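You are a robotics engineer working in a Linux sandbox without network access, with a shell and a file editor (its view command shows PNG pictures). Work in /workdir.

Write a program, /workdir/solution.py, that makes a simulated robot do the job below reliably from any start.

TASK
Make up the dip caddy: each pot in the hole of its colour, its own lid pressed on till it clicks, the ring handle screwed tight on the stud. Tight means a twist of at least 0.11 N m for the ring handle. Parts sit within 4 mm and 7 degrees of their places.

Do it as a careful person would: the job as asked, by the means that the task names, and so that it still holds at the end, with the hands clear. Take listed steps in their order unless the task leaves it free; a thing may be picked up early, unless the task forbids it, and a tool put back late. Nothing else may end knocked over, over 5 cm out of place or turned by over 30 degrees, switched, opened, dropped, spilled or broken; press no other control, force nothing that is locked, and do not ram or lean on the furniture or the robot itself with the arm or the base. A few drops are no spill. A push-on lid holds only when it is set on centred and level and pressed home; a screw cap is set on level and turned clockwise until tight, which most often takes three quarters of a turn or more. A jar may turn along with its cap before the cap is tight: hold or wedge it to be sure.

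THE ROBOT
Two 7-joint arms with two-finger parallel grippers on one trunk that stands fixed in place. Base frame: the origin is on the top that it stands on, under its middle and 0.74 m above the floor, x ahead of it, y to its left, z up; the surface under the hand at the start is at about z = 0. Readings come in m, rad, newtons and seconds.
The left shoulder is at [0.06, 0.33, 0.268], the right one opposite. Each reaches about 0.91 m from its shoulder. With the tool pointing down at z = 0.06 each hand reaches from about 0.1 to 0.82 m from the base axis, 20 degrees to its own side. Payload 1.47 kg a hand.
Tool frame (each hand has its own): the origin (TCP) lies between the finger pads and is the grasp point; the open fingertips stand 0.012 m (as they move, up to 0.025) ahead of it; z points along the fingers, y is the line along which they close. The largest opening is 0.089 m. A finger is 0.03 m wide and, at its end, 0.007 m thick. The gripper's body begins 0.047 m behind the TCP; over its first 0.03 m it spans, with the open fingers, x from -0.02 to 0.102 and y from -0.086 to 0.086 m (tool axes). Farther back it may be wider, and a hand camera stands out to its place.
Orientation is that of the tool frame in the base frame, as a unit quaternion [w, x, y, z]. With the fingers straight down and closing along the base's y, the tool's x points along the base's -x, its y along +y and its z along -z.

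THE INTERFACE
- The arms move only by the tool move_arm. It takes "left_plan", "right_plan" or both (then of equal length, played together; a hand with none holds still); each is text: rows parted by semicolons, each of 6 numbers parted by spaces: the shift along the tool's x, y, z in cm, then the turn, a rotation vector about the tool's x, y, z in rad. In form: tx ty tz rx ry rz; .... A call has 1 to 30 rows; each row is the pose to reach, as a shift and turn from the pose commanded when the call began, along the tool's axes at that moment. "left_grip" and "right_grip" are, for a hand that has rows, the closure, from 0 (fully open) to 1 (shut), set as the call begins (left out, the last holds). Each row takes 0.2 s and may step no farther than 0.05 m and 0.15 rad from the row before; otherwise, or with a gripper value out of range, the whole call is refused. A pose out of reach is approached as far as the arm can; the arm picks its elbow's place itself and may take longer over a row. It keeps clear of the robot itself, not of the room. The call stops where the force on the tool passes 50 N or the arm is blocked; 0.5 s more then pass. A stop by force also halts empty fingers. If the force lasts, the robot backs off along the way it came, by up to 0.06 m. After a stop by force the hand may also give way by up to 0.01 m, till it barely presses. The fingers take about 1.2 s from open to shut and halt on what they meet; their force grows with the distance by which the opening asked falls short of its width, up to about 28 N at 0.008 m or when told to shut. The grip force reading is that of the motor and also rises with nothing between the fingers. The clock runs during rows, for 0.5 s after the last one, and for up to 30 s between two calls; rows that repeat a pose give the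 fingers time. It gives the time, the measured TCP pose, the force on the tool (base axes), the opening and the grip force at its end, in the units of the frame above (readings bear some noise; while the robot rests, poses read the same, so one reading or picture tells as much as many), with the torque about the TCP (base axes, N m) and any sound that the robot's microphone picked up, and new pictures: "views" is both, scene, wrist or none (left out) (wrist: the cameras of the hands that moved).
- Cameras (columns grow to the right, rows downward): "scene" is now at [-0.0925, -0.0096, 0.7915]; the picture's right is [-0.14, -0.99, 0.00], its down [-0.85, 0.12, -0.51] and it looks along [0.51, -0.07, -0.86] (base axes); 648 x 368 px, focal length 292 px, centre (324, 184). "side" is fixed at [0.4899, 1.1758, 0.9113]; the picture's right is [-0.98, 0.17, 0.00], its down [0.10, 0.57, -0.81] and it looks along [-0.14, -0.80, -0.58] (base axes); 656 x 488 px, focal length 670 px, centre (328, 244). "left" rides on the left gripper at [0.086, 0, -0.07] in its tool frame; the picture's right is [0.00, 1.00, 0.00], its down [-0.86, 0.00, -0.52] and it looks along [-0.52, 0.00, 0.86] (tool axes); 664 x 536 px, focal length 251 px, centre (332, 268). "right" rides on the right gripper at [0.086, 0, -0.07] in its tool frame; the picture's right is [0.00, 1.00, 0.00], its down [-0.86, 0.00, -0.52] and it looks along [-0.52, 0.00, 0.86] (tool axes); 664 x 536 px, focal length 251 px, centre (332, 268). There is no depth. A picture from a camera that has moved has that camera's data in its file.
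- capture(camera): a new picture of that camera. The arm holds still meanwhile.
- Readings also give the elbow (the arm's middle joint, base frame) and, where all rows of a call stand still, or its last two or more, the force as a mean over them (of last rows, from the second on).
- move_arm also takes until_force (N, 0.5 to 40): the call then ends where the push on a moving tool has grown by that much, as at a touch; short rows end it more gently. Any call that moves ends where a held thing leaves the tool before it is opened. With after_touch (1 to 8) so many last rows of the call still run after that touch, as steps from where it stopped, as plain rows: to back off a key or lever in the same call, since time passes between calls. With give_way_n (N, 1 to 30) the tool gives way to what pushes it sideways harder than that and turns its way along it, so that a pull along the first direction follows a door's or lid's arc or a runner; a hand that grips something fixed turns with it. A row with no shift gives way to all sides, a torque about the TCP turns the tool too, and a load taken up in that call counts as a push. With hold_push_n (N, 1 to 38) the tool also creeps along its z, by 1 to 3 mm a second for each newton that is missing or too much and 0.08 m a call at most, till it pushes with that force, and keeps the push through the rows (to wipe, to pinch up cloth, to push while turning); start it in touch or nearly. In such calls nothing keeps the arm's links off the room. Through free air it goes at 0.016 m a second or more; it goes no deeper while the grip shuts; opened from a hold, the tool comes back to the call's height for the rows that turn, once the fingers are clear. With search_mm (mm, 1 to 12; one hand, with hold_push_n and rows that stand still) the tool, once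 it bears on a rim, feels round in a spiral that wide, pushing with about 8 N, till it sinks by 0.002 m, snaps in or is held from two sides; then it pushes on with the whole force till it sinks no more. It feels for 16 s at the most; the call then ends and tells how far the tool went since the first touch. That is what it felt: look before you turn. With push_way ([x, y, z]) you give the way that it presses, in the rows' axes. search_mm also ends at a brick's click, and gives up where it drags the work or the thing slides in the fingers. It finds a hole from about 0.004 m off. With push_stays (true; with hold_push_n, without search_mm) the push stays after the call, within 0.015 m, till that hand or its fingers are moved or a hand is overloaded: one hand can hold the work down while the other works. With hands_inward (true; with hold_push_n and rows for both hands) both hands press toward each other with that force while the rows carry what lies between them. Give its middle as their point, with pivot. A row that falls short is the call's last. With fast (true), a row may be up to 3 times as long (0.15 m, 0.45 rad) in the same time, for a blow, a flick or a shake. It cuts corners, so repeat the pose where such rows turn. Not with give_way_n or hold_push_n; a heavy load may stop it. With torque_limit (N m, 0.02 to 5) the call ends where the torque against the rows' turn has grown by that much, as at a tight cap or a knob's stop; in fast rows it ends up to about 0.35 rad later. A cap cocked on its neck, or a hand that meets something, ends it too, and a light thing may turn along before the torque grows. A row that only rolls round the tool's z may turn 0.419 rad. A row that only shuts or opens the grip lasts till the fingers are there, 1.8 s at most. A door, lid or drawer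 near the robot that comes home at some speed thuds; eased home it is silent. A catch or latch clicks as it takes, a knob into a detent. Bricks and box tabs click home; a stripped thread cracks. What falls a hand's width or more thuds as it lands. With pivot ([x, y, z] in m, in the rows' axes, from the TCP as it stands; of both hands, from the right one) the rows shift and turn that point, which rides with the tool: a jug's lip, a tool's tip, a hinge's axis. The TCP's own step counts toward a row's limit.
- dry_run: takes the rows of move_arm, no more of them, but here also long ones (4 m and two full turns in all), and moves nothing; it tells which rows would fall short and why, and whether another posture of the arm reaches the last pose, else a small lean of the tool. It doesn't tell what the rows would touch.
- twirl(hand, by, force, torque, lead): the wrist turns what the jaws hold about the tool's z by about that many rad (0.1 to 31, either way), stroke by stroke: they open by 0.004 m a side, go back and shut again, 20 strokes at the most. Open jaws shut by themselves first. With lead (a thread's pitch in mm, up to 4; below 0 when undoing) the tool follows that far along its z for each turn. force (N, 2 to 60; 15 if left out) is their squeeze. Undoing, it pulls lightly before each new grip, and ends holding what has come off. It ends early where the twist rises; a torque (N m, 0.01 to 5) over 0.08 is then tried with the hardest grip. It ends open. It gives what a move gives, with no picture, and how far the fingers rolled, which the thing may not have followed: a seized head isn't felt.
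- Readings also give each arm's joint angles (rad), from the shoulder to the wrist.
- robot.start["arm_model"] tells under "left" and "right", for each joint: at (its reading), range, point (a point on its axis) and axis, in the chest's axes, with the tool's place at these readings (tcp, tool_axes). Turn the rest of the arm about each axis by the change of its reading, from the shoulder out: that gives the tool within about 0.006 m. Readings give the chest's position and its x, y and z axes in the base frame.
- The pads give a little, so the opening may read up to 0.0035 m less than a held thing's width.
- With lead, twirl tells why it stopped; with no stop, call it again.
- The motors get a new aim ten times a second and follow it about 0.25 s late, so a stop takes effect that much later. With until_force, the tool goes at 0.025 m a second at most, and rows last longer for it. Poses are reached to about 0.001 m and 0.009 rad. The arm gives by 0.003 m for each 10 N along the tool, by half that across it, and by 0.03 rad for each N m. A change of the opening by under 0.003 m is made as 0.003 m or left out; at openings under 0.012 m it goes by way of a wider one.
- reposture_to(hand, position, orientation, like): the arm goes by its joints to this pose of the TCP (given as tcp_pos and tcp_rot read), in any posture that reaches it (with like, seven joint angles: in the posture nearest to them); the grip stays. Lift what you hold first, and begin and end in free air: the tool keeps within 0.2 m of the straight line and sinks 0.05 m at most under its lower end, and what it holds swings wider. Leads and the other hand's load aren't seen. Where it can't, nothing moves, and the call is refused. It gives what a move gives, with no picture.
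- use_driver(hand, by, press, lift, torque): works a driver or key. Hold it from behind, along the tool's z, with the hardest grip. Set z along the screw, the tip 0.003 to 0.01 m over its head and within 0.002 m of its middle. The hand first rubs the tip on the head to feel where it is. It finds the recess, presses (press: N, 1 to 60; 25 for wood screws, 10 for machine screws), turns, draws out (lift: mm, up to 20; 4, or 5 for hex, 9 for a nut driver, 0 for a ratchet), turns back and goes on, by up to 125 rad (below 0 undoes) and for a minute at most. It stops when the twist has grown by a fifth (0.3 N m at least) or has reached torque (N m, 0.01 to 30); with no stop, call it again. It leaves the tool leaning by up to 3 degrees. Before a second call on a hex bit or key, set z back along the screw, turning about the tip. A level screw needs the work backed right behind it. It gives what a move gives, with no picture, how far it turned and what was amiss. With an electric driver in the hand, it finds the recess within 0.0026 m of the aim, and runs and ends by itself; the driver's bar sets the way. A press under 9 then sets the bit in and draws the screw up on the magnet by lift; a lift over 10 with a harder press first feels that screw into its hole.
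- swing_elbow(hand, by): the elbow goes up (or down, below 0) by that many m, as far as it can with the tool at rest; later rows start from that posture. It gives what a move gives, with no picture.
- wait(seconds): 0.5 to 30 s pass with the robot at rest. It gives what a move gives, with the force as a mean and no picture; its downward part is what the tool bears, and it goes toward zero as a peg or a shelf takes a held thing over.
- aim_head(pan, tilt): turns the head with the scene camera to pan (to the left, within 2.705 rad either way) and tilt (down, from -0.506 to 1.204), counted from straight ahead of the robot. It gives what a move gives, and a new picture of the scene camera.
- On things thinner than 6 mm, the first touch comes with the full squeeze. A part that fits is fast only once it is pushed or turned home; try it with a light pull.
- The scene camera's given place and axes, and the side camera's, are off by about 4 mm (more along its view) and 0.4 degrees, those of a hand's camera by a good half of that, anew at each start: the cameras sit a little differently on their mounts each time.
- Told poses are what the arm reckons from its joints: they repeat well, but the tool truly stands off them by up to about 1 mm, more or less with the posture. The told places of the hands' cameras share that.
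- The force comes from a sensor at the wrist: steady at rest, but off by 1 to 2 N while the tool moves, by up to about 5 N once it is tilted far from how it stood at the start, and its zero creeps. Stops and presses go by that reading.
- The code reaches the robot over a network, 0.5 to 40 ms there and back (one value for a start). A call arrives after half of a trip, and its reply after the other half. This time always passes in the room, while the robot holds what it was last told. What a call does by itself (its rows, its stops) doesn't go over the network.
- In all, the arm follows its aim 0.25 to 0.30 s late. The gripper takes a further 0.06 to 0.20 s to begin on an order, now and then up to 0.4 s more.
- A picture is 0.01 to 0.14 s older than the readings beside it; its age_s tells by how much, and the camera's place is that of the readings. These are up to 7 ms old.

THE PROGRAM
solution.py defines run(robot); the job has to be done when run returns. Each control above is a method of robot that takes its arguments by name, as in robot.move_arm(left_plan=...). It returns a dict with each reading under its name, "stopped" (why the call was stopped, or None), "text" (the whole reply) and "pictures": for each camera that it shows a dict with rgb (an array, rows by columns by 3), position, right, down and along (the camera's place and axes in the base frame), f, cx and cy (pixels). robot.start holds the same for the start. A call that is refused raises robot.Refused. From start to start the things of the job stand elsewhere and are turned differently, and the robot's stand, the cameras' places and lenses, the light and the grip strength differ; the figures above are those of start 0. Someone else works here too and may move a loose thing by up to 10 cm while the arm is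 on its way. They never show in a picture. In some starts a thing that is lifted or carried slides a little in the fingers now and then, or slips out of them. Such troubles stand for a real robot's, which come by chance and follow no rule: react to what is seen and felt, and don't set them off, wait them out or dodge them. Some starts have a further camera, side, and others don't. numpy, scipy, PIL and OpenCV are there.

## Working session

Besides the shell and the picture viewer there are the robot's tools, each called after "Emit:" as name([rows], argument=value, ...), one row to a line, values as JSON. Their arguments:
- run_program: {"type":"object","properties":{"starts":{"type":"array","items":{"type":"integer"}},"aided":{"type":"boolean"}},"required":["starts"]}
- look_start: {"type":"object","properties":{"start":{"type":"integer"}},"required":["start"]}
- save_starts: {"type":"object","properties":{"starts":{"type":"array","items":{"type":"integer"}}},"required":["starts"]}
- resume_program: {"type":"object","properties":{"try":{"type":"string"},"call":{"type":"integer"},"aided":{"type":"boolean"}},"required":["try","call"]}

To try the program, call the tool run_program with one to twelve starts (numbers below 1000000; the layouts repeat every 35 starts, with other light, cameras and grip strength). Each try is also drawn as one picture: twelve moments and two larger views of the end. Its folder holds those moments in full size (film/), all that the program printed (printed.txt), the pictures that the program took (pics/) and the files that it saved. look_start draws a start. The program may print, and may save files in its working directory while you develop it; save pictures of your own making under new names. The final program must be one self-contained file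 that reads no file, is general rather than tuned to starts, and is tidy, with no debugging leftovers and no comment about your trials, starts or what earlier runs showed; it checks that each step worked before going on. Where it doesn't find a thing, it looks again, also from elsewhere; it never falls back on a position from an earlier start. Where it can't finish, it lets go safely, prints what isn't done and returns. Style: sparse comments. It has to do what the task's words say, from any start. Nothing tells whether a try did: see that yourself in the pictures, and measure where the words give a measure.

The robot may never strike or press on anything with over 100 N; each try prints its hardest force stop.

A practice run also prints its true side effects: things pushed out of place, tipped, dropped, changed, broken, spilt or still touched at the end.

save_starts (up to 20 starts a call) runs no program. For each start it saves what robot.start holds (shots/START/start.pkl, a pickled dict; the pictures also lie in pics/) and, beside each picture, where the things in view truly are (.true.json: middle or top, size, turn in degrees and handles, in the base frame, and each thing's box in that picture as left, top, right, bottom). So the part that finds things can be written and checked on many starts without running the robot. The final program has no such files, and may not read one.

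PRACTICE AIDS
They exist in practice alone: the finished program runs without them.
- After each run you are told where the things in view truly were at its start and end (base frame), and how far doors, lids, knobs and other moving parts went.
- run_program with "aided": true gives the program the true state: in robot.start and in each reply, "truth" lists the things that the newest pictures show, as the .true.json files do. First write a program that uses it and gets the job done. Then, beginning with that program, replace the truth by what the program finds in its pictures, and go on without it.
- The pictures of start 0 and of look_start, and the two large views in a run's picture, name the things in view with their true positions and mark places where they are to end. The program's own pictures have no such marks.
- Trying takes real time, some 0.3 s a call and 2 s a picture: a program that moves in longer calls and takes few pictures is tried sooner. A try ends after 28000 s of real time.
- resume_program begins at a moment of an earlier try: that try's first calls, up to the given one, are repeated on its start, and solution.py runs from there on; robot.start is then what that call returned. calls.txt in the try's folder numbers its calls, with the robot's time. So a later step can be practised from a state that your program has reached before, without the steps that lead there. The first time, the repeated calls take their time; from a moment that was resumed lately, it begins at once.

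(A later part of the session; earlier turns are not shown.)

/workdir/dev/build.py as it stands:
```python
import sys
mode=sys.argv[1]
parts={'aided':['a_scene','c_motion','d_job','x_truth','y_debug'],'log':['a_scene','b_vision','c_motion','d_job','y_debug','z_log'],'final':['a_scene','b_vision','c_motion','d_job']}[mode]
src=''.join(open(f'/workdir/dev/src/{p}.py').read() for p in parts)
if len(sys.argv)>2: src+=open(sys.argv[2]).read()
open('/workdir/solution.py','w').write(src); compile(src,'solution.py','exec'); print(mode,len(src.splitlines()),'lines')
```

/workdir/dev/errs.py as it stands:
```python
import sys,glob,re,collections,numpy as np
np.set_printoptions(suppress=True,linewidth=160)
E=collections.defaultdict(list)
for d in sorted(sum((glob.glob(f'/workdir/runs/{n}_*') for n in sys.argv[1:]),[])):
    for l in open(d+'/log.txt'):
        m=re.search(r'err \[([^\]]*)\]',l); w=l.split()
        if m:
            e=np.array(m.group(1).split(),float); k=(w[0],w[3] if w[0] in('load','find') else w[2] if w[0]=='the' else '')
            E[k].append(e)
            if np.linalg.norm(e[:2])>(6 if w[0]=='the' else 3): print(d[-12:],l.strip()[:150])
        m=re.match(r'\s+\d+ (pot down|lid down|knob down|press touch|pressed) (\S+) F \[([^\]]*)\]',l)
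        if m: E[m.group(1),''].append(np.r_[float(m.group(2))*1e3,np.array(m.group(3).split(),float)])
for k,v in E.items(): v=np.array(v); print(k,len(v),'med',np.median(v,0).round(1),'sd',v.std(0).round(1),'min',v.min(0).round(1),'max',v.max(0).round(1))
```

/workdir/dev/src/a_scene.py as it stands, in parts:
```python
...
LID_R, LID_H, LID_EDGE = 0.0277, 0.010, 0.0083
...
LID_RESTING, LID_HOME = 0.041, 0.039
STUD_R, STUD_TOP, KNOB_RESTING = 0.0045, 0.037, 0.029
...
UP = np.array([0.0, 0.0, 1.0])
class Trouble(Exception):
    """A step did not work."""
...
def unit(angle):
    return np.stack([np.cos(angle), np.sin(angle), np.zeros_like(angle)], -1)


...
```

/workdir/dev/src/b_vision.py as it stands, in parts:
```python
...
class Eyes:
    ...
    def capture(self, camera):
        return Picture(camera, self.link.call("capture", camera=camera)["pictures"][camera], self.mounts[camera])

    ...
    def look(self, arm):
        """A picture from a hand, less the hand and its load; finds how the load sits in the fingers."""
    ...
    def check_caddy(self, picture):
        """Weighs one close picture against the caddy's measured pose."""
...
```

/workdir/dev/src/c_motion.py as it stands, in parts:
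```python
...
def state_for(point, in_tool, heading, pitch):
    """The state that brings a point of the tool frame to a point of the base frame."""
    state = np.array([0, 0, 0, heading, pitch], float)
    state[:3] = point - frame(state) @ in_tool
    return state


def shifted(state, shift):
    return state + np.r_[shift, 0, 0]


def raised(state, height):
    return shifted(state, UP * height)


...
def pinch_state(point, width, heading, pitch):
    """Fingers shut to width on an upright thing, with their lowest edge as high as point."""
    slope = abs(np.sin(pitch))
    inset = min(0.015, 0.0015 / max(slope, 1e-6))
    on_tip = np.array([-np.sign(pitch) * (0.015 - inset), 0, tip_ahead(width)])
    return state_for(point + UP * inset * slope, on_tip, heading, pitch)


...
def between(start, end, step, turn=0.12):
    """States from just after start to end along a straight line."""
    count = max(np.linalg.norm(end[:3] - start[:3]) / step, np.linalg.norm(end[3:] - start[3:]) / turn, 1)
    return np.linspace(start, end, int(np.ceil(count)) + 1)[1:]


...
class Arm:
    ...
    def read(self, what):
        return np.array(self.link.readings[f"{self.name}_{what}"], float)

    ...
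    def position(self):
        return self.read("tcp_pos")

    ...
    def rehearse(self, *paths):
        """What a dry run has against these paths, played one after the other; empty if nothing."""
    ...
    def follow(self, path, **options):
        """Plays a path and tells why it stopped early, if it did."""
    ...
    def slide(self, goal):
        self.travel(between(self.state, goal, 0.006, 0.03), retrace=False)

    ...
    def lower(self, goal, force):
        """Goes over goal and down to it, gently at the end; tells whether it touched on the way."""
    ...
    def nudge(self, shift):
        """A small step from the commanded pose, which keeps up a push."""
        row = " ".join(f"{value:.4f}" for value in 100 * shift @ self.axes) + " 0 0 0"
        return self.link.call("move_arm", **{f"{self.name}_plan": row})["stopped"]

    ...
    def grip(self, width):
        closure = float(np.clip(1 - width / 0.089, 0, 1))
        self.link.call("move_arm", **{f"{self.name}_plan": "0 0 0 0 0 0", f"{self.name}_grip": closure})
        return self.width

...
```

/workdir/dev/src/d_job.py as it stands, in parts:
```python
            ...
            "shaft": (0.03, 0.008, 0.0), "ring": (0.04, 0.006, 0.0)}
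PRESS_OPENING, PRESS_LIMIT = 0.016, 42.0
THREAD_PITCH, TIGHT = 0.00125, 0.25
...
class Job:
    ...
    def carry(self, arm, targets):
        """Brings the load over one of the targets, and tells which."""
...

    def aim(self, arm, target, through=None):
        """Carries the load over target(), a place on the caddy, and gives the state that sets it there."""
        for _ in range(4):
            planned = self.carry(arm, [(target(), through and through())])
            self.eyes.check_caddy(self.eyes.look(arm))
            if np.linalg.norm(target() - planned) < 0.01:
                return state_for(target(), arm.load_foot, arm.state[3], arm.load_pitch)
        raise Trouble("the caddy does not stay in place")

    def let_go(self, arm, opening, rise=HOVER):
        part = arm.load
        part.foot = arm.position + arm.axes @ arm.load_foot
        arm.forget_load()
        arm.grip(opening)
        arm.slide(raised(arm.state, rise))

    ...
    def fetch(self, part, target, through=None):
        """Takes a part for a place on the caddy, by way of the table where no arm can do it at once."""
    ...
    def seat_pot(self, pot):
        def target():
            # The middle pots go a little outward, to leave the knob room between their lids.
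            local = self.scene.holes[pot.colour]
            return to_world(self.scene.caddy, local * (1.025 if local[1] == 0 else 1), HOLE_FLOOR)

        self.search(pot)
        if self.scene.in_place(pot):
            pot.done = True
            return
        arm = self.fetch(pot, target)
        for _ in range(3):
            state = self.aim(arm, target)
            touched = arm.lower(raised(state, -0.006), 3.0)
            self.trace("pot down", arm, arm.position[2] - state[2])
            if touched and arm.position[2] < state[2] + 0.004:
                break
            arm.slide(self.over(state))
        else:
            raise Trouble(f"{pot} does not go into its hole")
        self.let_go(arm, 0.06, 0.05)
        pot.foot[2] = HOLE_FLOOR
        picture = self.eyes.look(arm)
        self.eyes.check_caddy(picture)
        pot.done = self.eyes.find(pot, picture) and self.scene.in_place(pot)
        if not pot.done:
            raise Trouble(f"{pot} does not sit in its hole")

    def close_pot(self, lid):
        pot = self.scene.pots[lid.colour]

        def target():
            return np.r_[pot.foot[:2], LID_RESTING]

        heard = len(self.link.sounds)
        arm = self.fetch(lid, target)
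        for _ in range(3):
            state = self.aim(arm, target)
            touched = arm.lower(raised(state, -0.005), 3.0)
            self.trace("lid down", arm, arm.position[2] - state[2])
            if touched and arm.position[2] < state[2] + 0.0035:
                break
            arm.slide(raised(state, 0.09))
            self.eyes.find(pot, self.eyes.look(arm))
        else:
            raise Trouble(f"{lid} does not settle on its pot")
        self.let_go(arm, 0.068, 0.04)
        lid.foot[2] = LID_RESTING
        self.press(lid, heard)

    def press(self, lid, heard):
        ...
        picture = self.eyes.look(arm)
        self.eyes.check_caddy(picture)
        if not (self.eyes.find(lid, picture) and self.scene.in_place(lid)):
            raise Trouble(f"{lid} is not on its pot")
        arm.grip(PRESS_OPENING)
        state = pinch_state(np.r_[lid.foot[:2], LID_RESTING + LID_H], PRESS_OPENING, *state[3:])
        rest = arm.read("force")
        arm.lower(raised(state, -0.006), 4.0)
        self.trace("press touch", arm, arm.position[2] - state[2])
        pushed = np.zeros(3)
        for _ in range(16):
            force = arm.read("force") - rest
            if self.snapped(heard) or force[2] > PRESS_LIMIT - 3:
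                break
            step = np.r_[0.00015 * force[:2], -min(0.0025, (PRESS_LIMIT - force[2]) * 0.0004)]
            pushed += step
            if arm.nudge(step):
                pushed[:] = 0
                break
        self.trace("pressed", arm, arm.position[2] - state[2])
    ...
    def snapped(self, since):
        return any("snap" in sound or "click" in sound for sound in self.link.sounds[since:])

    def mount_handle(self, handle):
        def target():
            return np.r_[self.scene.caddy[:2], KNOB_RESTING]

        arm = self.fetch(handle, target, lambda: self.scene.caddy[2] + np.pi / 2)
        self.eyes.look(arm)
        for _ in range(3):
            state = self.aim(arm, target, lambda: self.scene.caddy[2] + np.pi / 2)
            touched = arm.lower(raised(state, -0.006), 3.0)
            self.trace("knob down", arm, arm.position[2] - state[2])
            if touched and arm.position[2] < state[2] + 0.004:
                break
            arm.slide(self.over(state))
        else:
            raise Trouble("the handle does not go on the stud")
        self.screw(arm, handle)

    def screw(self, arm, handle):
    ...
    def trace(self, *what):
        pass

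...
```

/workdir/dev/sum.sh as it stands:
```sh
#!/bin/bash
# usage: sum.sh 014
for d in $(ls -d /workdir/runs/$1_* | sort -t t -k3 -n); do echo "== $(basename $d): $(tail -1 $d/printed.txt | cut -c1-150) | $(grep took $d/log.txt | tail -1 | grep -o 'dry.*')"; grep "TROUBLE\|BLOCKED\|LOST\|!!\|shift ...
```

Emit:
resume_program(try="015_start5", call=256, aided=true)

```text
start 5: the program ran to its end; ended at 426 s after 57 calls; force stops 0; side effects: dip lid gravy is still touched; picture: runs/018_start5/film.png
truly, at the start (base frame, m): black dip caddy middle [0.236, 0.059, 0.019], turned -178.0 degrees; garlic dip pot middle [0.137, 0.219, 0.02], turned 42.0 degrees; hot dip pot middle [0.268, 0.229, 0.02], turned 66.0 degrees; herb dip pot middle [0.392, 0.381, 0.02], turned 53.0 degrees; almond dip pot middle [0.543, 0.296, 0.02], turned 146.0 degrees; gravy dip pot middle [0.408, 0.274, 0.02], turned -120.0 degrees; mustard dip pot middle [0.37, 0.198, 0.02], turned -95.0 degrees; white dip lid middle [0.416, -0.101, 0.005], turned 176.0 degrees; red dip lid middle [0.299, -0.232, 0.005], turned -117.0 degrees; green dip lid middle [0.221, -0.124, 0.005], turned 6.0 degrees; orange dip lid middle [0.556, -0.357, 0.005], turned -140.0 degrees; brown dip lid middle [0.325, -0.125, 0.005], turned -27.0 degrees; yellow dip lid middle [0.188, -0.271, 0.005], turned 152.0 degrees; ring handle middle [0.448, -0.268, 0.01], turned -128.0 degrees; leaflet middle [0.569, 0.004, 0.133], turned -90.0 degrees
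truly, at the end (base frame, m): black dip caddy middle [0.236, 0.059, 0.019], turned -178.0 degrees; garlic dip pot middle [0.317, 0.017, 0.026], turned 42.0 degrees; hot dip pot middle [0.237, 0.014, 0.026], turned 25.0 degrees; herb dip pot middle [0.159, 0.011, 0.026], turned -26.0 degrees; almond dip pot middle [0.315, 0.105, 0.026], turned 46.0 degrees; gravy dip pot middle [0.234, 0.105, 0.026], turned -165.0 degrees; mustard dip pot middle [0.155, 0.1, 0.026], turned -115.0 degrees; white dip lid middle [0.317, 0.017, 0.044], turned -84.0 degrees; red dip lid middle [0.237, 0.014, 0.044], turned -77.0 degrees; green dip lid middle [0.159, 0.011, 0.044], turned 6.0 degrees; orange dip lid middle [0.315, 0.105, 0.044], turned -80.0 degrees; brown dip lid middle [0.234, 0.105, 0.065], turned -30.0 degrees; yellow dip lid middle [0.188, -0.271, 0.005], turned 152.0 degrees; ring handle middle [0.448, -0.268, 0.01], turned -128.0 degrees; leaflet middle [0.569, 0.004, 0.133], turned -90.0 degrees
{'brown dip lid': ([0.235, 0.104, 0.096], 1), 'gravy dip pot': ([0.234, 0.104, 0.026], 0)} [0.235 0.104 0.114 0.786 0.   ]
(0, 0) z 0.5 [ 0.2 -0.1  1.1] [([0.235, 0.104, 0.046], 0), ([0.235, 0.104, 0.026], 0)] []
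(1.5, 0) z 1.1 [-0.1  0.4  1. ] [([0.237, 0.104, 0.048], 6), ([0.236, 0.104, 0.027], 3)] []
(-1.5, 0) z 0.6 [-0.3  0.1 -0.2] [([0.235, 0.105, 0.047], 2), ([0.235, 0.104, 0.026], 0)] []
(2.5, 0) z -0.1 [ 0.4 -0.7  0.8] [([0.237, 0.105, 0.046], 2), ([0.236, 0.105, 0.026], 1)] []
(-2.5, 0) z 0.1 [ 0.4  0.3 -0.2] [([0.234, 0.105, 0.046], 1), ([0.234, 0.105, 0.026], 0)] []
(0, 2.5) z 4.1 [0.2 0.7 0.5] [([0.235, 0.107, 0.051], 2), ([0.234, 0.104, 0.026], 0)] []
(0, -2.5) z 4.3 [-0.2  0.5  0.4] [([0.235, 0.102, 0.051], 0), ([0.234, 0.105, 0.026], 0)] []
(3.5, 0) z 3.6 [ 0.1 -0.1  0.2] [([0.237, 0.106, 0.05], 3), ([0.234, 0.105, 0.026], 0)] []
(-3.5, 0) z 4.7 [ 0.2 -0.3  0.4] [([0.232, 0.106, 0.051], 0), ([0.234, 0.105, 0.026], 0)] []
(0, 3.5) z 5.1 [-0.7  0.1  0.4] [([0.235, 0.108, 0.051], 1), ([0.234, 0.105, 0.026], 0)] []
(0, -3.5) z 4.2 [-0.3 -0.1 -0.2] [([0.234, 0.101, 0.05], 2), ([0.234, 0.105, 0.026], 0)] []
(5, 0) z 4.3 [0.1 0.1 0.6] [([0.239, 0.105, 0.051], 1), ([0.234, 0.105, 0.026], 0)] []
(0, 5) z 5.6 [ 0.1 -0.2  0.8] [([0.235, 0.11, 0.051], 1), ([0.234, 0.105, 0.026], 0)] []
(0, 0) z 0.4 [ 0.2 -0.7  0.6] [([0.234, 0.106, 0.046], 1), ([0.234, 0.105, 0.026], 0)] []
```

```bash
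cd /workdir && cat runs/01[2-5]_*/log.txt | grep "press touch" | awk '{print $4}' | sort -g | sed -n '1,3p;$p' ; cat runs/01[2-5]_*/log.txt | grep "press touch" | awk '{print $4}' | sort -g | tail -5; cat runs/01[2-5]_*/log.txt | grep " pressed" | awk '{print $3}' | sort -g | sed -n '1,3p'; cat runs/01[2-5]_*/log.txt | grep " pressed" | awk '{print $3}' | sort -g | tail -4; python3 - <<'EOF'
p='/workdir/dev/src/d_job.py'; s=open(p).read()
a=s.index('    def aim(self, arm, target, through=None):'); b=s.index('    def let_go(')
s=s[:a]+'''    def aim(self, arm, target, through):
        """Carries the load over target(), a place on the caddy, and gives the state that sets it there."""
        for _ in range(4):
            planned = self.carry(arm, [(target(), through and through())])
            self.eyes.check_caddy(self.eyes.look(arm))
            if np.linalg.norm(target() - planned) < 0.01:
                return state_for(target(), arm.load_foot, arm.state[3], arm.load_pitch)
        raise Trouble("the caddy does not stay in place")

    def settle(self, arm, target, through=None):
        """Lowers the load into its seat; where it lands too high, tries again a little to the side."""
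        part = arm.load
        for _ in range(2):
            state = self.aim(arm, target, through)
            if part.kind == "handle":
                self.pass_lids(arm, state)
            for hop in (np.zeros(3), *0.003 * unit(state[3] + np.radians([0, 180, 60, 240, 120, 300]))):
                touched = arm.lower(shifted(state, hop - 0.006 * UP), 3.0)
                self.trace(f"{part.kind} down", arm, arm.position[2] - state[2])
                if touched and arm.position[2] < state[2] + SEATED[part.kind]:
                    return
                arm.slide(raised(arm.state, 0.004))
            arm.slide(self.over(state))
        raise Trouble(f"{part} does not go into its place")

    @staticmethod
    def pass_lids(arm, seat):
        """The knob barely fits between the middle lids, so it goes down beside the stud and then slides over it."""
        over = raised(seat, STUD_TOP - KNOB_RESTING + 0.0045)
        for entry in (shifted(over, side * 0.022 * unit(seat[3])) for side in (1, -1)):
            down = between(arm.state, entry, 0.01)
            if not arm.rehearse(down) and not arm.lower(entry, 3.0):
                arm.follow(between(arm.state, over, 0.002))
                return

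'''+s[b:]
s=s.replace('''PRESS_OPENING, PRESS_LIMIT''','''# How much too high a part may come to rest and still be in its seat.
SEATED = {"pot": 0.005, "lid": 0.0028, "handle": 0.004}
PRESS_OPENING, PRESS_LIMIT''',1)
a=s.index('''        for _ in range(3):
            state = self.aim(arm, target)
            touched = arm.lower(raised(state, -0.006), 3.0)
            self.trace("pot down"'''); b=s.index('        self.let_go(arm, 0.06, 0.05)')
s=s[:a]+'        self.settle(arm, target)\n'+s[b:]
a=s.index('''        for _ in range(3):
            state = self.aim(arm, target)
            touched = arm.lower(raised(state, -0.005), 3.0)'''); b=s.index('        self.let_go(arm, 0.068, 0.04)')
s=s[:a]+'        self.settle(arm, target)\n'+s[b:]
a=s.index('        arm = self.fetch(handle, target, lambda'); b=s.index('        self.screw(arm, handle)')
s=s[:a]+'''        def lengthwise():
            return self.scene.caddy[2] + np.pi / 2

        arm = self.fetch(handle, target, lengthwise)
        self.eyes.look(arm)
        self.settle(arm, target, lengthwise)
'''+s[b:]
open(p,'w').write(s)
EOF
sed -i 's/knob down/handle down/' dev/errs.py
cat > /tmp/e.py <<'EOF'


def run(robot):
    job = Job(robot); arm = job.arms[1]; L = job.link; sc = job.scene
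    def tr():
        T = {t["name"]: t for t in L.robot.capture(camera="right")["truth"]}
        return {k: (T[k]["centre"], T[k].get("tilt")) for k in ("brown dip lid", "gravy dip pot") if k in T}
    for off in OFFS:
        T = tr(); pot = np.r_[T["gravy dip pot"][0][:2], 0.046]
        st = shifted(arm.state, pot - T["brown dip lid"][0] + np.r_[off, 0] / 1e3)
        arm.lower(raised(st, -0.005), 3.0)
        print(off, "z %.1f" % ((arm.position[2] - st[2]) * 1e3), list(tr().values()))
        arm.grip(0.068); arm.slide(raised(arm.state, 0.04)); T = tr(); print("released", list(T.values()))
        arm.grip(PRESS_OPENING)
        state = pinch_state(np.r_[T["brown dip lid"][0][:2], LID_RESTING + LID_H], PRESS_OPENING, *st[3:]); rest = arm.read("force")
        arm.lower(raised(state, -0.006), 4.0)
        for _ in range(10):
            force = arm.read("force") - rest
            print("  z %.1f" % ((arm.position[2] - state[2]) * 1e3), force.round(1), list(tr().values()), L.sounds)
            if job.snapped(0) or force[2] > PRESS_LIMIT - 3: break
            arm.nudge(np.r_[0.00015 * force[:2], -min(0.0025, (PRESS_LIMIT - force[2]) * 0.0004)])
        arm.slide(raised(state, 0.035)); print(list(tr().values()))
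OFFS = [(0, 4)]
EOF
python3 dev/build.py log /tmp/e.py
```

```text
-0.0008
-0.0006
-0.0005
0.0008
0.0006
0.0006
0.0006
0.0008
0.0008
-0.0029
-0.0029
-0.0028
-0.0010
-0.0010
-0.0010
-0.0010
log 1695 lines
```

Emit:
resume_program(try="015_start5", call=256, aided=true)

```text
start 5: the program ran to its end; ended at 399 s after 31 calls; force stops 0; side effects: none; picture: runs/019_start5/film.png
truly, at the start (base frame, m): black dip caddy middle [0.236, 0.059, 0.019], turned -178.0 degrees; garlic dip pot middle [0.137, 0.219, 0.02], turned 42.0 degrees; hot dip pot middle [0.268, 0.229, 0.02], turned 66.0 degrees; herb dip pot middle [0.392, 0.381, 0.02], turned 53.0 degrees; almond dip pot middle [0.543, 0.296, 0.02], turned 146.0 degrees; gravy dip pot middle [0.408, 0.274, 0.02], turned -120.0 degrees; mustard dip pot middle [0.37, 0.198, 0.02], turned -95.0 degrees; white dip lid middle [0.416, -0.101, 0.005], turned 176.0 degrees; red dip lid middle [0.299, -0.232, 0.005], turned -117.0 degrees; green dip lid middle [0.221, -0.124, 0.005], turned 6.0 degrees; orange dip lid middle [0.556, -0.357, 0.005], turned -140.0 degrees; brown dip lid middle [0.325, -0.125, 0.005], turned -27.0 degrees; yellow dip lid middle [0.188, -0.271, 0.005], turned 152.0 degrees; ring handle middle [0.448, -0.268, 0.01], turned -128.0 degrees; leaflet middle [0.569, 0.004, 0.133], turned -90.0 degrees
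truly, at the end (base frame, m): black dip caddy middle [0.236, 0.06, 0.019], turned -178.0 degrees; garlic dip pot middle [0.317, 0.017, 0.026], turned 42.0 degrees; hot dip pot middle [0.237, 0.014, 0.026], turned 25.0 degrees; herb dip pot middle [0.159, 0.011, 0.026], turned -26.0 degrees; almond dip pot middle [0.315, 0.105, 0.026], turned 46.0 degrees; gravy dip pot middle [0.234, 0.104, 0.026], turned -161.0 degrees; mustard dip pot middle [0.155, 0.1, 0.026], turned -115.0 degrees; white dip lid middle [0.317, 0.017, 0.044], turned -84.0 degrees; red dip lid middle [0.237, 0.014, 0.044], turned -77.0 degrees; green dip lid middle [0.159, 0.011, 0.044], turned 6.0 degrees; orange dip lid middle [0.315, 0.105, 0.044], turned -80.0 degrees; brown dip lid middle [0.234, 0.105, 0.046], turned -32.0 degrees; yellow dip lid middle [0.188, -0.271, 0.005], turned 152.0 degrees; ring handle middle [0.448, -0.268, 0.01], turned -128.0 degrees; leaflet middle [0.569, 0.004, 0.133], turned -90.0 degrees
(0, 4) z 5.4 [([0.235, 0.108, 0.051], 0), ([0.234, 0.104, 0.026], 0)]
released [([0.235, 0.108, 0.047], 10), ([0.234, 0.104, 0.026], 0)]
  z 4.8 [-0.3 -0.4  0.8] [([0.235, 0.108, 0.047], 9), ([0.234, 0.104, 0.026], 0)] []
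  z 4.5 [-0.5 -1.7  5. ] [([0.235, 0.108, 0.047], 9), ([0.234, 0.104, 0.026], 0)] []
  z 4.3 [-0.3 -1.5  8. ] [([0.235, 0.109, 0.047], 9), ([0.235, 0.105, 0.026], 0)] []
  z 3.9 [-1.1 -3.8 14.8] [([0.235, 0.109, 0.047], 9), ([0.235, 0.105, 0.026], 0)] []
  z 3.3 [-0.7 -5.7 18.8] [([0.235, 0.109, 0.047], 9), ([0.235, 0.105, 0.026], 0)] []
  z 1.9 [-0.7 -5.5 21.2] [([0.235, 0.109, 0.047], 9), ([0.235, 0.105, 0.026], 0)] []
  z 3.9 [-1.3 -0.4  3.3] [([0.236, 0.108, 0.048], 7), ([0.235, 0.105, 0.026], 0)] []
  z 3.8 [-0.9 -0.6  6.6] [([0.236, 0.108, 0.048], 7), ([0.235, 0.105, 0.026], 0)] []
  z 3.4 [-1.2 -2.5 11.4] [([0.236, 0.109, 0.048], 7), ([0.235, 0.105, 0.026], 0)] []
  z 3.0 [-1.9 -5.1 18. ] [([0.236, 0.109, 0.048], 8), ([0.235, 0.105, 0.026], 0)] []
[([0.234, 0.105, 0.046], 0), ([0.234, 0.104, 0.026], 0)]
```

```bash
cd /workdir && python3 - <<'EOF'
p='/workdir/dev/src/d_job.py'; s=open(p).read()
s=s.replace('''        self.trace("press touch", arm, arm.position[2] - state[2])
''','''        self.trace("press touch", arm, arm.position[2] - state[2])
        if arm.position[2] > state[2] + SEATED["lid"]:
            raise Trouble(f"{lid} lies askew on its pot")
''')
open(p,'w').write(s)
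EOF
python3 dev/build.py log
```

```text
log 1674 lines
```

Emit:
run_program(starts=[8,10,11,14,15,16,18,21], aided=true)

```text
start 8: the program ran to its end; ended at 616 s after 412 calls; force stops 0; side effects: none; picture: runs/020_start8/film.png
truly, at the start (base frame, m): black dip caddy middle [0.29, 0.15, 0.019], turned -90.0 degrees; garlic dip pot middle [0.266, 0.478, 0.02], turned 9.0 degrees; hot dip pot middle [0.066, 0.137, 0.02], turned -61.0 degrees; herb dip pot middle [0.399, 0.427, 0.02], turned -87.0 degrees; almond dip pot middle [0.287, 0.387, 0.02], turned -36.0 degrees; gravy dip pot middle [0.433, 0.242, 0.02], turned 149.0 degrees; mustard dip pot middle [0.502, 0.465, 0.02], turned -69.0 degrees; white dip lid middle [0.103, -0.032, 0.005], turned -130.0 degrees; red dip lid middle [0.197, -0.183, 0.005], turned 11.0 degrees; green dip lid middle [0.301, -0.053, 0.005], turned -117.0 degrees; orange dip lid middle [0.401, -0.093, 0.005], turned -91.0 degrees; brown dip lid middle [0.407, -0.288, 0.005], turned 118.0 degrees; yellow dip lid middle [0.451, -0.187, 0.005], turned 130.0 degrees; ring handle middle [0.435, 0.023, 0.01], turned 151.0 degrees; leaflet middle [0.593, 0.189, 0.133], turned -92.0 degrees
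truly, at the end (base frame, m): black dip caddy middle [0.29, 0.149, 0.019], turned -90.0 degrees; garlic dip pot middle [0.335, 0.23, 0.026], turned -48.0 degrees; hot dip pot middle [0.335, 0.149, 0.026], turned -19.0 degrees; herb dip pot middle [0.335, 0.068, 0.026], turned -147.0 degrees; almond dip pot middle [0.247, 0.229, 0.026], turned -77.0 degrees; gravy dip pot middle [0.245, 0.148, 0.026], turned 149.0 degrees; mustard dip pot middle [0.246, 0.069, 0.026], turned -129.0 degrees; white dip lid middle [0.335, 0.23, 0.044], turned -130.0 degrees; red dip lid middle [0.335, 0.149, 0.044], turned 51.0 degrees; green dip lid middle [0.335, 0.068, 0.044], turned -97.0 degrees; orange dip lid middle [0.247, 0.229, 0.044], turned -71.0 degrees; brown dip lid middle [0.245, 0.148, 0.044], turned 158.0 degrees; yellow dip lid middle [0.246, 0.069, 0.044], turned 170.0 degrees; ring handle middle [0.29, 0.149, 0.088], turned -90.0 degrees
The caddy is made up.

start 10: the program ran to its end; ended at 614 s after 402 calls; force stops 0; side effects: none; picture: runs/020_start10/film.png
truly, at the start (base frame, m): black dip caddy middle [0.261, -0.01, 0.019], turned -91.0 degrees; garlic dip pot middle [0.311, 0.191, 0.02], turned 164.0 degrees; hot dip pot middle [0.415, 0.027, 0.02], turned 26.0 degrees; herb dip pot middle [0.204, 0.313, 0.02], turned 167.0 degrees; almond dip pot middle [0.552, 0.252, 0.02], turned 27.0 degrees; gravy dip pot middle [0.395, 0.171, 0.02], turned 30.0 degrees; mustard dip pot middle [0.314, 0.384, 0.02], turned -43.0 degrees; white dip lid middle [0.521, -0.329, 0.005], turned 15.0 degrees; red dip lid middle [0.315, -0.463, 0.005], turned 94.0 degrees; green dip lid middle [0.071, -0.186, 0.005], turned 81.0 degrees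; orange dip lid middle [0.425, -0.31, 0.005], turned -88.0 degrees; brown dip lid middle [0.189, -0.195, 0.005], turned -90.0 degrees; yellow dip lid middle [0.403, -0.134, 0.005], turned 0.0 degrees; ring handle middle [0.27, -0.306, 0.01], turned 75.0 degrees; leaflet middle [0.58, -0.028, 0.133], turned -89.0 degrees
truly, at the end (base frame, m): black dip caddy middle [0.261, -0.009, 0.019], turned -91.0 degrees; garlic dip pot middle [0.306, 0.069, 0.026], turned 143.0 degrees; almond dip pot middle [0.219, 0.07, 0.026], turned -93.0 degrees; white dip lid middle [0.306, 0.069, 0.044], turned 115.0 degrees; red dip lid middle [0.306, -0.009, 0.044], turned 174.0 degrees; green dip lid middle [0.305, -0.089, 0.044], turned 41.0 degrees; orange dip lid middle [0.219, 0.07, 0.044], turned -28.0 degrees; brown dip lid middle [0.217, -0.007, 0.044], turned -70.0 degrees; yellow dip lid middle [0.215, -0.088, 0.044], turned -20.0 degrees; ring handle middle [0.261, -0.009, 0.088], turned 88.0 degrees
The caddy is made up.

start 11: the program ran to its end; ended at 577 s after 446 calls; force stops 0; side effects: none; picture: runs/020_start11/film.png
truly, at the start (base frame, m): black dip caddy middle [0.29, -0.05, 0.019], turned -90.0 degrees; garlic dip pot middle [0.226, 0.131, 0.02], turned 177.0 degrees; hot dip pot middle [0.108, 0.183, 0.02], turned 23.0 degrees; herb dip pot middle [0.234, 0.25, 0.02], turned -82.0 degrees; almond dip pot middle [0.357, 0.148, 0.02], turned 9.0 degrees; gravy dip pot middle [0.2, 0.339, 0.02], turned -75.0 degrees; mustard dip pot middle [0.439, -0.102, 0.02], turned -146.0 degrees; white dip lid middle [0.324, -0.269, 0.005], turned 89.0 degrees; red dip lid middle [0.489, -0.394, 0.005], turned -71.0 degrees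; green dip lid middle [0.125, 0.085, 0.005], turned -179.0 degrees; orange dip lid middle [0.191, -0.395, 0.005], turned -151.0 degrees; brown dip lid middle [0.445, -0.285, 0.005], turned 8.0 degrees; yellow dip lid middle [0.128, -0.191, 0.005], turned 169.0 degrees; ring handle middle [0.372, -0.498, 0.01], turned -87.0 degrees; leaflet middle [0.599, -0.066, 0.133], turned -91.0 degrees
truly, at the end (base frame, m): black dip caddy middle [0.291, -0.05, 0.019], turned -90.0 degrees; garlic dip pot middle [0.335, 0.029, 0.026], turned -124.0 degrees; hot dip pot middle [0.335, -0.052, 0.026], turned 63.0 degrees; herb dip pot middle [0.335, -0.131, 0.026], turned -122.0 degrees; almond dip pot middle [0.248, 0.028, 0.026], turned -12.0 degrees; gravy dip pot middle [0.246, -0.051, 0.026], turned -135.0 degrees; mustard dip pot middle [0.246, -0.131, 0.026], turned -166.0 degrees; white dip lid middle [0.335, 0.029, 0.044], turned 129.0 degrees; red dip lid middle [0.335, -0.052, 0.044], turned -11.0 degrees; green dip lid middle [0.335, -0.131, 0.044], turned 161.0 degrees; orange dip lid middle [0.248, 0.028, 0.044], turned -52.0 degrees; brown dip lid middle [0.246, -0.051, 0.044], turned 87.0 degrees; yellow dip lid middle [0.246, -0.131, 0.044], turned 149.0 degrees; ring handle middle [0.291, -0.05, 0.088], turned -90.0 degrees
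The caddy is made up.

start 14: the program ran to its end; ended at 586 s after 379 calls; force stops 0; side effects: none; picture: runs/020_start14/film.png
truly, at the start (base frame, m): black dip caddy middle [0.286, 0.047, 0.019], turned -91.0 degrees; garlic dip pot middle [0.31, 0.295, 0.02], turned 12.0 degrees; hot dip pot middle [0.334, 0.221, 0.02], turned 14.0 degrees; herb dip pot middle [0.21, 0.249, 0.02], turned -133.0 degrees; almond dip pot middle [0.417, 0.41, 0.02], turned -133.0 degrees; mustard dip pot middle [0.428, 0.243, 0.02], turned 137.0 degrees; white dip lid middle [0.406, -0.211, 0.005], turned -94.0 degrees; red dip lid middle [0.267, -0.354, 0.005], turned 42.0 degrees; green dip lid middle [0.43, 0.146, 0.005], turned -104.0 degrees; orange dip lid middle [0.465, -0.311, 0.005], turned -103.0 degrees; brown dip lid middle [0.401, -0.134, 0.005], turned 80.0 degrees; yellow dip lid middle [0.316, -0.173, 0.005], turned 79.0 degrees; ring handle middle [0.184, -0.215, 0.01], turned 44.0 degrees; leaflet middle [0.581, 0.035, 0.133], turned -89.0 degrees
truly, at the end (base frame, m): black dip caddy middle [0.286, 0.047, 0.019], turned -91.0 degrees; garlic dip pot middle [0.332, 0.127, 0.026], turned -9.0 degrees; hot dip pot middle [0.331, 0.046, 0.026], turned 34.0 degrees; herb dip pot middle [0.329, -0.034, 0.026], turned -153.0 degrees; almond dip pot middle [0.244, 0.126, 0.026], turned 168.0 degrees; gravy dip pot middle [0.24, 0.048, 0.026], turned 79.0 degrees; mustard dip pot middle [0.241, -0.033, 0.026], turned 57.0 degrees; white dip lid middle [0.332, 0.127, 0.044], turned -95.0 degrees; red dip lid middle [0.331, 0.046, 0.044], turned 82.0 degrees; green dip lid middle [0.329, -0.034, 0.044], turned 156.0 degrees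; orange dip lid middle [0.244, 0.126, 0.044], turned -43.0 degrees; brown dip lid middle [0.24, 0.048, 0.044], turned 63.0 degrees; yellow dip lid middle [0.241, -0.033, 0.044], turned 99.0 degrees; ring handle middle [0.286, 0.047, 0.088], turned 89.0 degrees
The caddy is made up.

start 15: the program ran to its end; ended at 776 s after 563 calls; force stops 0; side effects: none; picture: runs/020_start15/film.png
truly, at the start (base frame, m): black dip caddy middle [0.251, -0.099, 0.019], turned -4.0 degrees; garlic dip pot middle [0.184, 0.293, 0.02], turned 2.0 degrees; hot dip pot middle [0.336, 0.076, 0.02], turned -107.0 degrees; herb dip pot middle [0.293, 0.155, 0.02], turned -103.0 degrees; almond dip pot middle [0.201, 0.087, 0.02], turned -125.0 degrees; gravy dip pot middle [0.532, 0.212, 0.02], turned -165.0 degrees; mustard dip pot middle [0.453, 0.057, 0.02], turned -83.0 degrees; white dip lid middle [0.277, -0.526, 0.005], turned -177.0 degrees; red dip lid middle [0.4, -0.538, 0.005], turned -71.0 degrees; green dip lid middle [0.144, -0.247, 0.005], turned -9.0 degrees; orange dip lid middle [0.396, -0.377, 0.005], turned -20.0 degrees; brown dip lid middle [0.374, -0.282, 0.005], turned -64.0 degrees; yellow dip lid middle [0.271, -0.35, 0.005], turned 108.0 degrees; ring handle middle [0.57, -0.429, 0.01], turned -165.0 degrees; leaflet middle [0.598, -0.08, 0.133], turned -90.0 degrees
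truly, at the end (base frame, m): black dip caddy middle [0.252, -0.098, 0.019], turned -4.0 degrees; garlic dip pot middle [0.177, -0.051, 0.026], turned -62.0 degrees; hot dip pot middle [0.256, -0.053, 0.026], turned -121.0 degrees; herb dip pot middle [0.335, -0.058, 0.026], turned -123.0 degrees; almond dip pot middle [0.171, -0.137, 0.026], turned -145.0 degrees; gravy dip pot middle [0.247, -0.144, 0.026], turned 83.0 degrees; mustard dip pot middle [0.329, -0.148, 0.026], turned -83.0 degrees; white dip lid middle [0.177, -0.051, 0.044], turned -77.0 degrees; red dip lid middle [0.256, -0.053, 0.044], turned 10.0 degrees; green dip lid middle [0.335, -0.058, 0.044], turned -68.0 degrees; orange dip lid middle [0.171, -0.137, 0.044], turned 35.0 degrees; brown dip lid middle [0.247, -0.144, 0.044], turned -36.0 degrees; yellow dip lid middle [0.329, -0.148, 0.044], turned 148.0 degrees; ring handle middle [0.252, -0.098, 0.088], turned 176.0 degrees
The caddy is made up.

start 16: the program ran to its end; ended at 755 s after 511 calls; force stops 0; side effects: none; picture: runs/020_start16/film.png
truly, at the start (base frame, m): black dip caddy middle [0.238, -0.084, 0.019], turned -19.0 degrees; garlic dip pot middle [0.063, 0.094, 0.02], turned 78.0 degrees; hot dip pot middle [0.364, 0.337, 0.02], turned -72.0 degrees; herb dip pot middle [0.188, 0.262, 0.02], turned -133.0 degrees; almond dip pot middle [0.308, 0.148, 0.02], turned -41.0 degrees; gravy dip pot middle [0.452, 0.284, 0.02], turned -135.0 degrees; mustard dip pot middle [0.008, 0.223, 0.02], turned -67.0 degrees; red dip lid middle [0.337, -0.361, 0.005], turned 87.0 degrees; green dip lid middle [0.233, -0.285, 0.005], turned -138.0 degrees; orange dip lid middle [0.538, -0.468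, 0.005], turned -129.0 degrees; brown dip lid middle [-0.015, -0.236, 0.005], turned -109.0 degrees; yellow dip lid middle [0.373, -0.476, 0.005], turned 141.0 degrees; ring handle middle [0.491, -0.326, 0.01], turned 62.0 degrees; leaflet middle [0.543, -0.037, 0.133], turned -92.0 degrees
truly, at the end (base frame, m): black dip caddy middle [0.238, -0.084, 0.019], turned -19.0 degrees; garlic dip pot middle [0.176, -0.016, 0.026], turned 58.0 degrees; hot dip pot middle [0.253, -0.042, 0.026], turned -133.0 degrees; almond dip pot middle [0.149, -0.098, 0.026], turned -81.0 degrees; gravy dip pot middle [0.223, -0.127, 0.026], turned 165.0 degrees; mustard dip pot middle [0.299, -0.151, 0.026], turned 133.0 degrees; white dip lid middle [0.176, -0.016, 0.044], turned 103.0 degrees; red dip lid middle [0.253, -0.042, 0.044], turned 146.0 degrees; green dip lid middle [0.328, -0.068, 0.044], turned -138.0 degrees; orange dip lid middle [0.149, -0.098, 0.044], turned -29.0 degrees; brown dip lid middle [0.223, -0.127, 0.044], turned 131.0 degrees; yellow dip lid middle [0.299, -0.151, 0.044], turned -160.0 degrees; ring handle middle [0.238, -0.084, 0.088], turned 161.0 degrees
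The caddy is made up.

start 18: the program ran to its end; ended at 902 s after 625 calls; force stops 0; side effects: none; picture: runs/020_start18/film.png
truly, at the start (base frame, m): black dip caddy middle [0.284, 0.145, 0.019], turned -92.0 degrees; garlic dip pot middle [0.174, 0.391, 0.02], turned -26.0 degrees; hot dip pot middle [0.097, 0.09, 0.02], turned -95.0 degrees; herb dip pot middle [0.484, 0.394, 0.02], turned 26.0 degrees; almond dip pot middle [0.244, 0.503, 0.02], turned 41.0 degrees; gravy dip pot middle [0.27, 0.367, 0.02], turned -52.0 degrees; mustard dip pot middle [0.357, 0.457, 0.02], turned -115.0 degrees; white dip lid middle [0.454, -0.298, 0.005], turned 125.0 degrees; red dip lid middle [0.278, -0.08, 0.005], turned 87.0 degrees; green dip lid middle [0.148, -0.061, 0.005], turned 99.0 degrees; orange dip lid middle [0.414, -0.17, 0.005], turned 9.0 degrees; brown dip lid middle [0.429, -0.011, 0.005], turned -165.0 degrees; yellow dip lid middle [0.205, -0.23, 0.005], turned 87.0 degrees; ring handle middle [0.362, -0.283, 0.01], turned -4.0 degrees; leaflet middle [0.594, 0.122, 0.133], turned -87.0 degrees
truly, at the end (base frame, m): black dip caddy middle [0.284, 0.144, 0.019], turned -92.0 degrees; garlic dip pot middle [0.174, 0.391, 0.02], turned -26.0 degrees; hot dip pot middle [0.329, 0.142, 0.026], turned -56.0 degrees; herb dip pot middle [0.326, 0.062, 0.026], turned -14.0 degrees; almond dip pot middle [0.244, 0.226, 0.026], turned -43.0 degrees; gravy dip pot middle [0.238, 0.145, 0.026], turned -113.0 degrees; mustard dip pot middle [0.237, 0.066, 0.026], turned 164.0 degrees; white dip lid middle [0.454, -0.298, 0.005], turned 125.0 degrees; red dip lid middle [0.329, 0.142, 0.044], turned 107.0 degrees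; green dip lid middle [0.326, 0.062, 0.044], turned 119.0 degrees; orange dip lid middle [0.244, 0.226, 0.044], turned 49.0 degrees; brown dip lid middle [0.238, 0.145, 0.044], turned 175.0 degrees; yellow dip lid middle [0.237, 0.066, 0.044], turned 127.0 degrees; ring handle middle [0.284, 0.144, 0.088], turned 89.0 degrees
Not done: the white pot, the white lid

start 21: the program ran to its end; ended at 961 s after 662 calls; force stops 0; side effects: none; picture: runs/020_start21/film.png
truly, at the start (base frame, m): black dip caddy middle [0.317, 0.16, 0.019], turned -93.0 degrees; garlic dip pot middle [0.121, 0.165, 0.02], turned -154.0 degrees; hot dip pot middle [0.363, 0.352, 0.02], turned -155.0 degrees; herb dip pot middle [0.446, 0.445, 0.02], turned 110.0 degrees; almond dip pot middle [0.373, 0.564, 0.02], turned -91.0 degrees; gravy dip pot middle [0.112, 0.472, 0.02], turned 159.0 degrees; mustard dip pot middle [0.202, 0.468, 0.02], turned -122.0 degrees; white dip lid middle [0.56, -0.299, 0.005], turned 174.0 degrees; red dip lid middle [0.166, -0.078, 0.005], turned -45.0 degrees; green dip lid middle [0.354, -0.255, 0.005], turned 125.0 degrees; orange dip lid middle [0.368, -0.166, 0.005], turned -105.0 degrees; brown dip lid middle [0.379, -0.064, 0.005], turned -61.0 degrees; yellow dip lid middle [0.179, -0.183, 0.005], turned 72.0 degrees; ring handle middle [0.579, -0.147, 0.01], turned 17.0 degrees; leaflet middle [0.549, 0.163, 0.133], turned -90.0 degrees
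truly, at the end (base frame, m): black dip caddy middle [0.317, 0.16, 0.019], turned -93.0 degrees; garlic dip pot middle [0.366, 0.236, 0.026], turned -94.0 degrees; hot dip pot middle [0.362, 0.156, 0.026], turned 166.0 degrees; herb dip pot middle [0.358, 0.078, 0.026], turned 10.0 degrees; almond dip pot middle [0.279, 0.242, 0.026], turned -151.0 degrees; gravy dip pot middle [0.274, 0.161, 0.026], turned 39.0 degrees; mustard dip pot middle [0.27, 0.082, 0.026], turned 138.0 degrees; white dip lid middle [0.366, 0.236, 0.044], turned 169.0 degrees; red dip lid middle [0.362, 0.156, 0.044], turned -64.0 degrees; green dip lid middle [0.358, 0.078, 0.044], turned 165.0 degrees; orange dip lid middle [0.279, 0.242, 0.044], turned -65.0 degrees; brown dip lid middle [0.274, 0.161, 0.044], turned -61.0 degrees; yellow dip lid middle [0.27, 0.082, 0.044], turned 91.0 degrees; ring handle middle [0.579, -0.147, 0.01], turned 17.0 degrees
Not done: the ring handle
```

```bash
cd /workdir && dev/sum.sh 020 170 12; python3 dev/errs.py 020; grep STOCK runs/020*/log.txt | grep -v "missing \[\]" | cut -c10-200
```

```text
== 020_start8: The caddy is made up. | dry 78 real 518
TROUBLE 130 s: the fingers met something on the way to the red pot
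TROUBLE 134 s: the red pot is not where it was
TROUBLE 458 s: the ring handle is not where it was
== 020_start10: The caddy is made up. | dry 83 real 516
TROUBLE 467 s: the ring handle is not where it was
== 020_start11: The caddy is made up. | dry 140 real 502
TROUBLE 105 s: the white pot is not where it was
== 020_start14: The caddy is made up. | dry 66 real 488
== 020_start15: The caddy is made up. | dry 146 real 720
TROUBLE 261 s: the white lid is not on its pot
TROUBLE 285 s: the white lid lies askew on its pot
TROUBLE 560 s: the ring handle is not where it was
TROUBLE 626 s: the ring handle does not go into its place
TROUBLE 652 s: the ring handle is not where it was
== 020_start16: The caddy is made up. | dry 160 real 667
TROUBLE 271 s: the fingers did not shut on the yellow pot
TROUBLE 282 s: the fingers did not shut on the yellow pot
TROUBLE 292 s: the fingers did not shut on the yellow pot
TROUBLE 303 s: the fingers did not shut on the yellow pot
   BLOCKED 626 the left hand did not get there: it fell short goal r 0.30 b -37 z 0.17 tw 17 p -49
TROUBLE 626 s: the left hand did not get there: it fell short
== 020_start18: Not done: the white pot, the white lid | dry 161 real 778
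TROUBLE 131 s: the white pot is nowhere to be seen
TROUBLE 174 s: the white pot is nowhere to be seen
TROUBLE 339 s: the white pot is not where it was
TROUBLE 384 s: the white pot is not where it was
TROUBLE 427 s: the white pot is not where it was
TROUBLE 458 s: the white pot is nowhere to be seen
TROUBLE 502 s: the white pot is nowhere to be seen
TROUBLE 543 s: the white pot is nowhere to be seen
TROUBLE 582 s: the white pot is nowhere to be seen
== 020_start21: Not done: the ring handle | dry 67 real 520
TROUBLE 150 s: the green pot is not where it was
TROUBLE 204 s: the green pot does not go into its place
TROUBLE 548 s: the ring handle is not where it was
TROUBLE 606 s: the ring handle is not where it was
TROUBLE 660 s: the ring handle is not where it was
TROUBLE 699 s: the ring handle is nowhere to be seen
TROUBLE 741 s: the ring handle is nowhere to be seen
TROUBLE 797 s: the ring handle is not where it was
TROUBLE 838 s: the ring handle is nowhere to be seen
TROUBLE 880 s: the ring handle is nowhere to be seen
TROUBLE 922 s: the ring handle is nowhere to be seen
TROUBLE 961 s: the ring handle is nowhere to be seen
/020_start10 load the ring handle moved [0.2 0.7 0.9] err [-2.6  1.7 -1.6] tilt 0
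/020_start14 load the ring handle moved [-0.1  0.1  1.2] err [ 2.2 -2.3 -2. ] tilt 0
/020_start15 load the ring handle moved [-0.   0.5  1.7] err [-3.2  1.7 -1.5] tilt 1
/020_start16 load the ring handle moved [-0.2  0.1  1.5] err [-3.2  1.7 -1.4] tilt 1
/020_start18 the green lid [ 0.1541 -0.0616  0.    ] err [ 6.1 -0.6  0. ] tilt 0
s/020_start8 load the ring handle moved [ 0.3 -0.2  1.4] err [-3.  -1.9 -1.5] tilt 0
('the', 'pot') 149 med [-0.2  0.   0. ] sd [0.7 0.6 0. ] min [-2.1 -2.8 -0. ] max [ 1.6  2.9 -0. ]
('the', 'lid') 156 med [0.2 0.  0. ] sd [1.  0.9 0. ] min [-1.1 -3.3 -0. ] max [ 6.1  3.  -0. ]
('the', 'handle') 20 med [ 0.9 -0.3  0. ] sd [1.1 0.9 0. ] min [-3. -3.  0.] max [1.7 1.6 0. ]
('find', 'pot') 103 med [ 0.1 -0.1  0. ] sd [0.4 0.6 0. ] min [-1.3 -1.9  0. ] max [1.1 1.4 0. ]
('load', 'pot') 50 med [-0.2  0.2 -0.3] sd [0.7 0.7 2. ] min [-1.5 -2.1 -1. ] max [2.4 2.  8.9]
('caddy', '') 203 med [0.1 0.1] sd [0.5 0.5] min [-1.6 -1.2] max [1.3 1.5]
('pot down', '') 61 med [-0.3  0.1 -0.1  0.3] sd [3.9 0.4 0.3 0.4] min [-0.8 -0.6 -0.9 -0.6] max [11.5  0.9  0.4  0.8]
('find', 'lid') 98 med [-0.1 -0.1  0. ] sd [0.5 0.6 0.4] min [-1.1 -1.8 -2. ] max [1.3 0.9 0. ]
('load', 'lid') 49 med [ 0.2 -0.1  0.2] sd [0.5 0.6 1.1] min [-0.9 -1.6 -6.8] max [1.9 2.2 1.2]
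('lid down', '') 51 med [-0.1  0.  -0.1  0.7] sd [1.3 0.3 0.4 0.4] min [-6.4 -0.7 -1.1 -0.2] max [1.1 1.  0.5 1.7]
('press touch', '') 48 med [-0.1 -0.1 -0.1  0.8] sd [0.7 0.3 0.4 0.4] min [-0.8 -0.6 -1.3 -0.1] max [4.2 1.  0.5 1.6]
('pressed', '') 47 med [-2.  -3.  -3.6 20. ] sd [0.3 1.5 3.  3.5] min [-2.4 -6.6 -5.8 12.7] max [-0.9 -0.4  4.6 28.4]
('find', 'handle') 22 med [0.4 0.4 0. ] sd [1.  0.9 0. ] min [-1.8 -1.9 -0. ] max [ 2.5  1.7 -0. ]
('load', 'handle') 28 med [ 0.4  0.6 -0.2] sd [1.4 1.1 1.2] min [-3.2 -2.3 -4.3] max [2.2 1.8 1.1]
('handle down', '') 24 med [ 4.4 -0.2  0.3  0.2] sd [2.4 1.  0.9 1.1] min [-0.4 -0.6 -1.3 -2.8] max [7.7 3.7 3.6 0.5]
start18/log.txt:STOCK 85 pics 15 caddy [ 0.2838  0.1447 -0.0282] leaflet [0.597 0.123 0.051] missing ['the white pot']
start18/log.txt:STOCK 131 pics 9 caddy [ 0.2838  0.1447 -0.0282] leaflet [0.597 0.123 0.051] missing ['the white pot']
start18/log.txt:STOCK 174 pics 9 caddy [ 0.2838  0.1447 -0.0282] leaflet [0.597 0.123 0.051] missing ['the white pot']
start18/log.txt:STOCK 458 pics 9 caddy [ 0.2837  0.145  -0.0279] leaflet [0.597 0.123 0.051] missing ['the white pot']
start18/log.txt:STOCK 502 pics 9 caddy [ 0.2837  0.145  -0.0279] leaflet [0.597 0.123 0.051] missing ['the white pot']
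start18/log.txt:STOCK 543 pics 9 caddy [ 0.2837  0.145  -0.0279] leaflet [0.597 0.123 0.051] missing ['the white pot']
start18/log.txt:STOCK 582 pics 9 caddy [ 0.2837  0.145  -0.0279] leaflet [0.597 0.123 0.051] missing ['the white pot']
start21/log.txt:STOCK 699 pics 9 caddy [ 0.3172  0.1597 -0.0566] leaflet [ 0.553  0.163 -0.008] missing ['the ring handle']
start21/log.txt:STOCK 741 pics 9 caddy [ 0.3172  0.1597 -0.0566] leaflet [ 0.553  0.163 -0.008] missing ['the ring handle']
start21/log.txt:STOCK 838 pics 9 caddy [ 0.3172  0.1597 -0.0566] leaflet [ 0.553  0.163 -0.008] missing ['the ring handle']
start21/log.txt:STOCK 880 pics 9 caddy [ 0.3172  0.1597 -0.0566] leaflet [ 0.553  0.163 -0.008] missing ['the ring handle']
start21/log.txt:STOCK 922 pics 9 caddy [ 0.3172  0.1597 -0.0566] leaflet [ 0.553  0.163 -0.008] missing ['the ring handle']
start21/log.txt:STOCK 961 pics 9 caddy [ 0.3172  0.1597 -0.0566] leaflet [ 0.553  0.163 -0.008] missing ['the ring handle']
```

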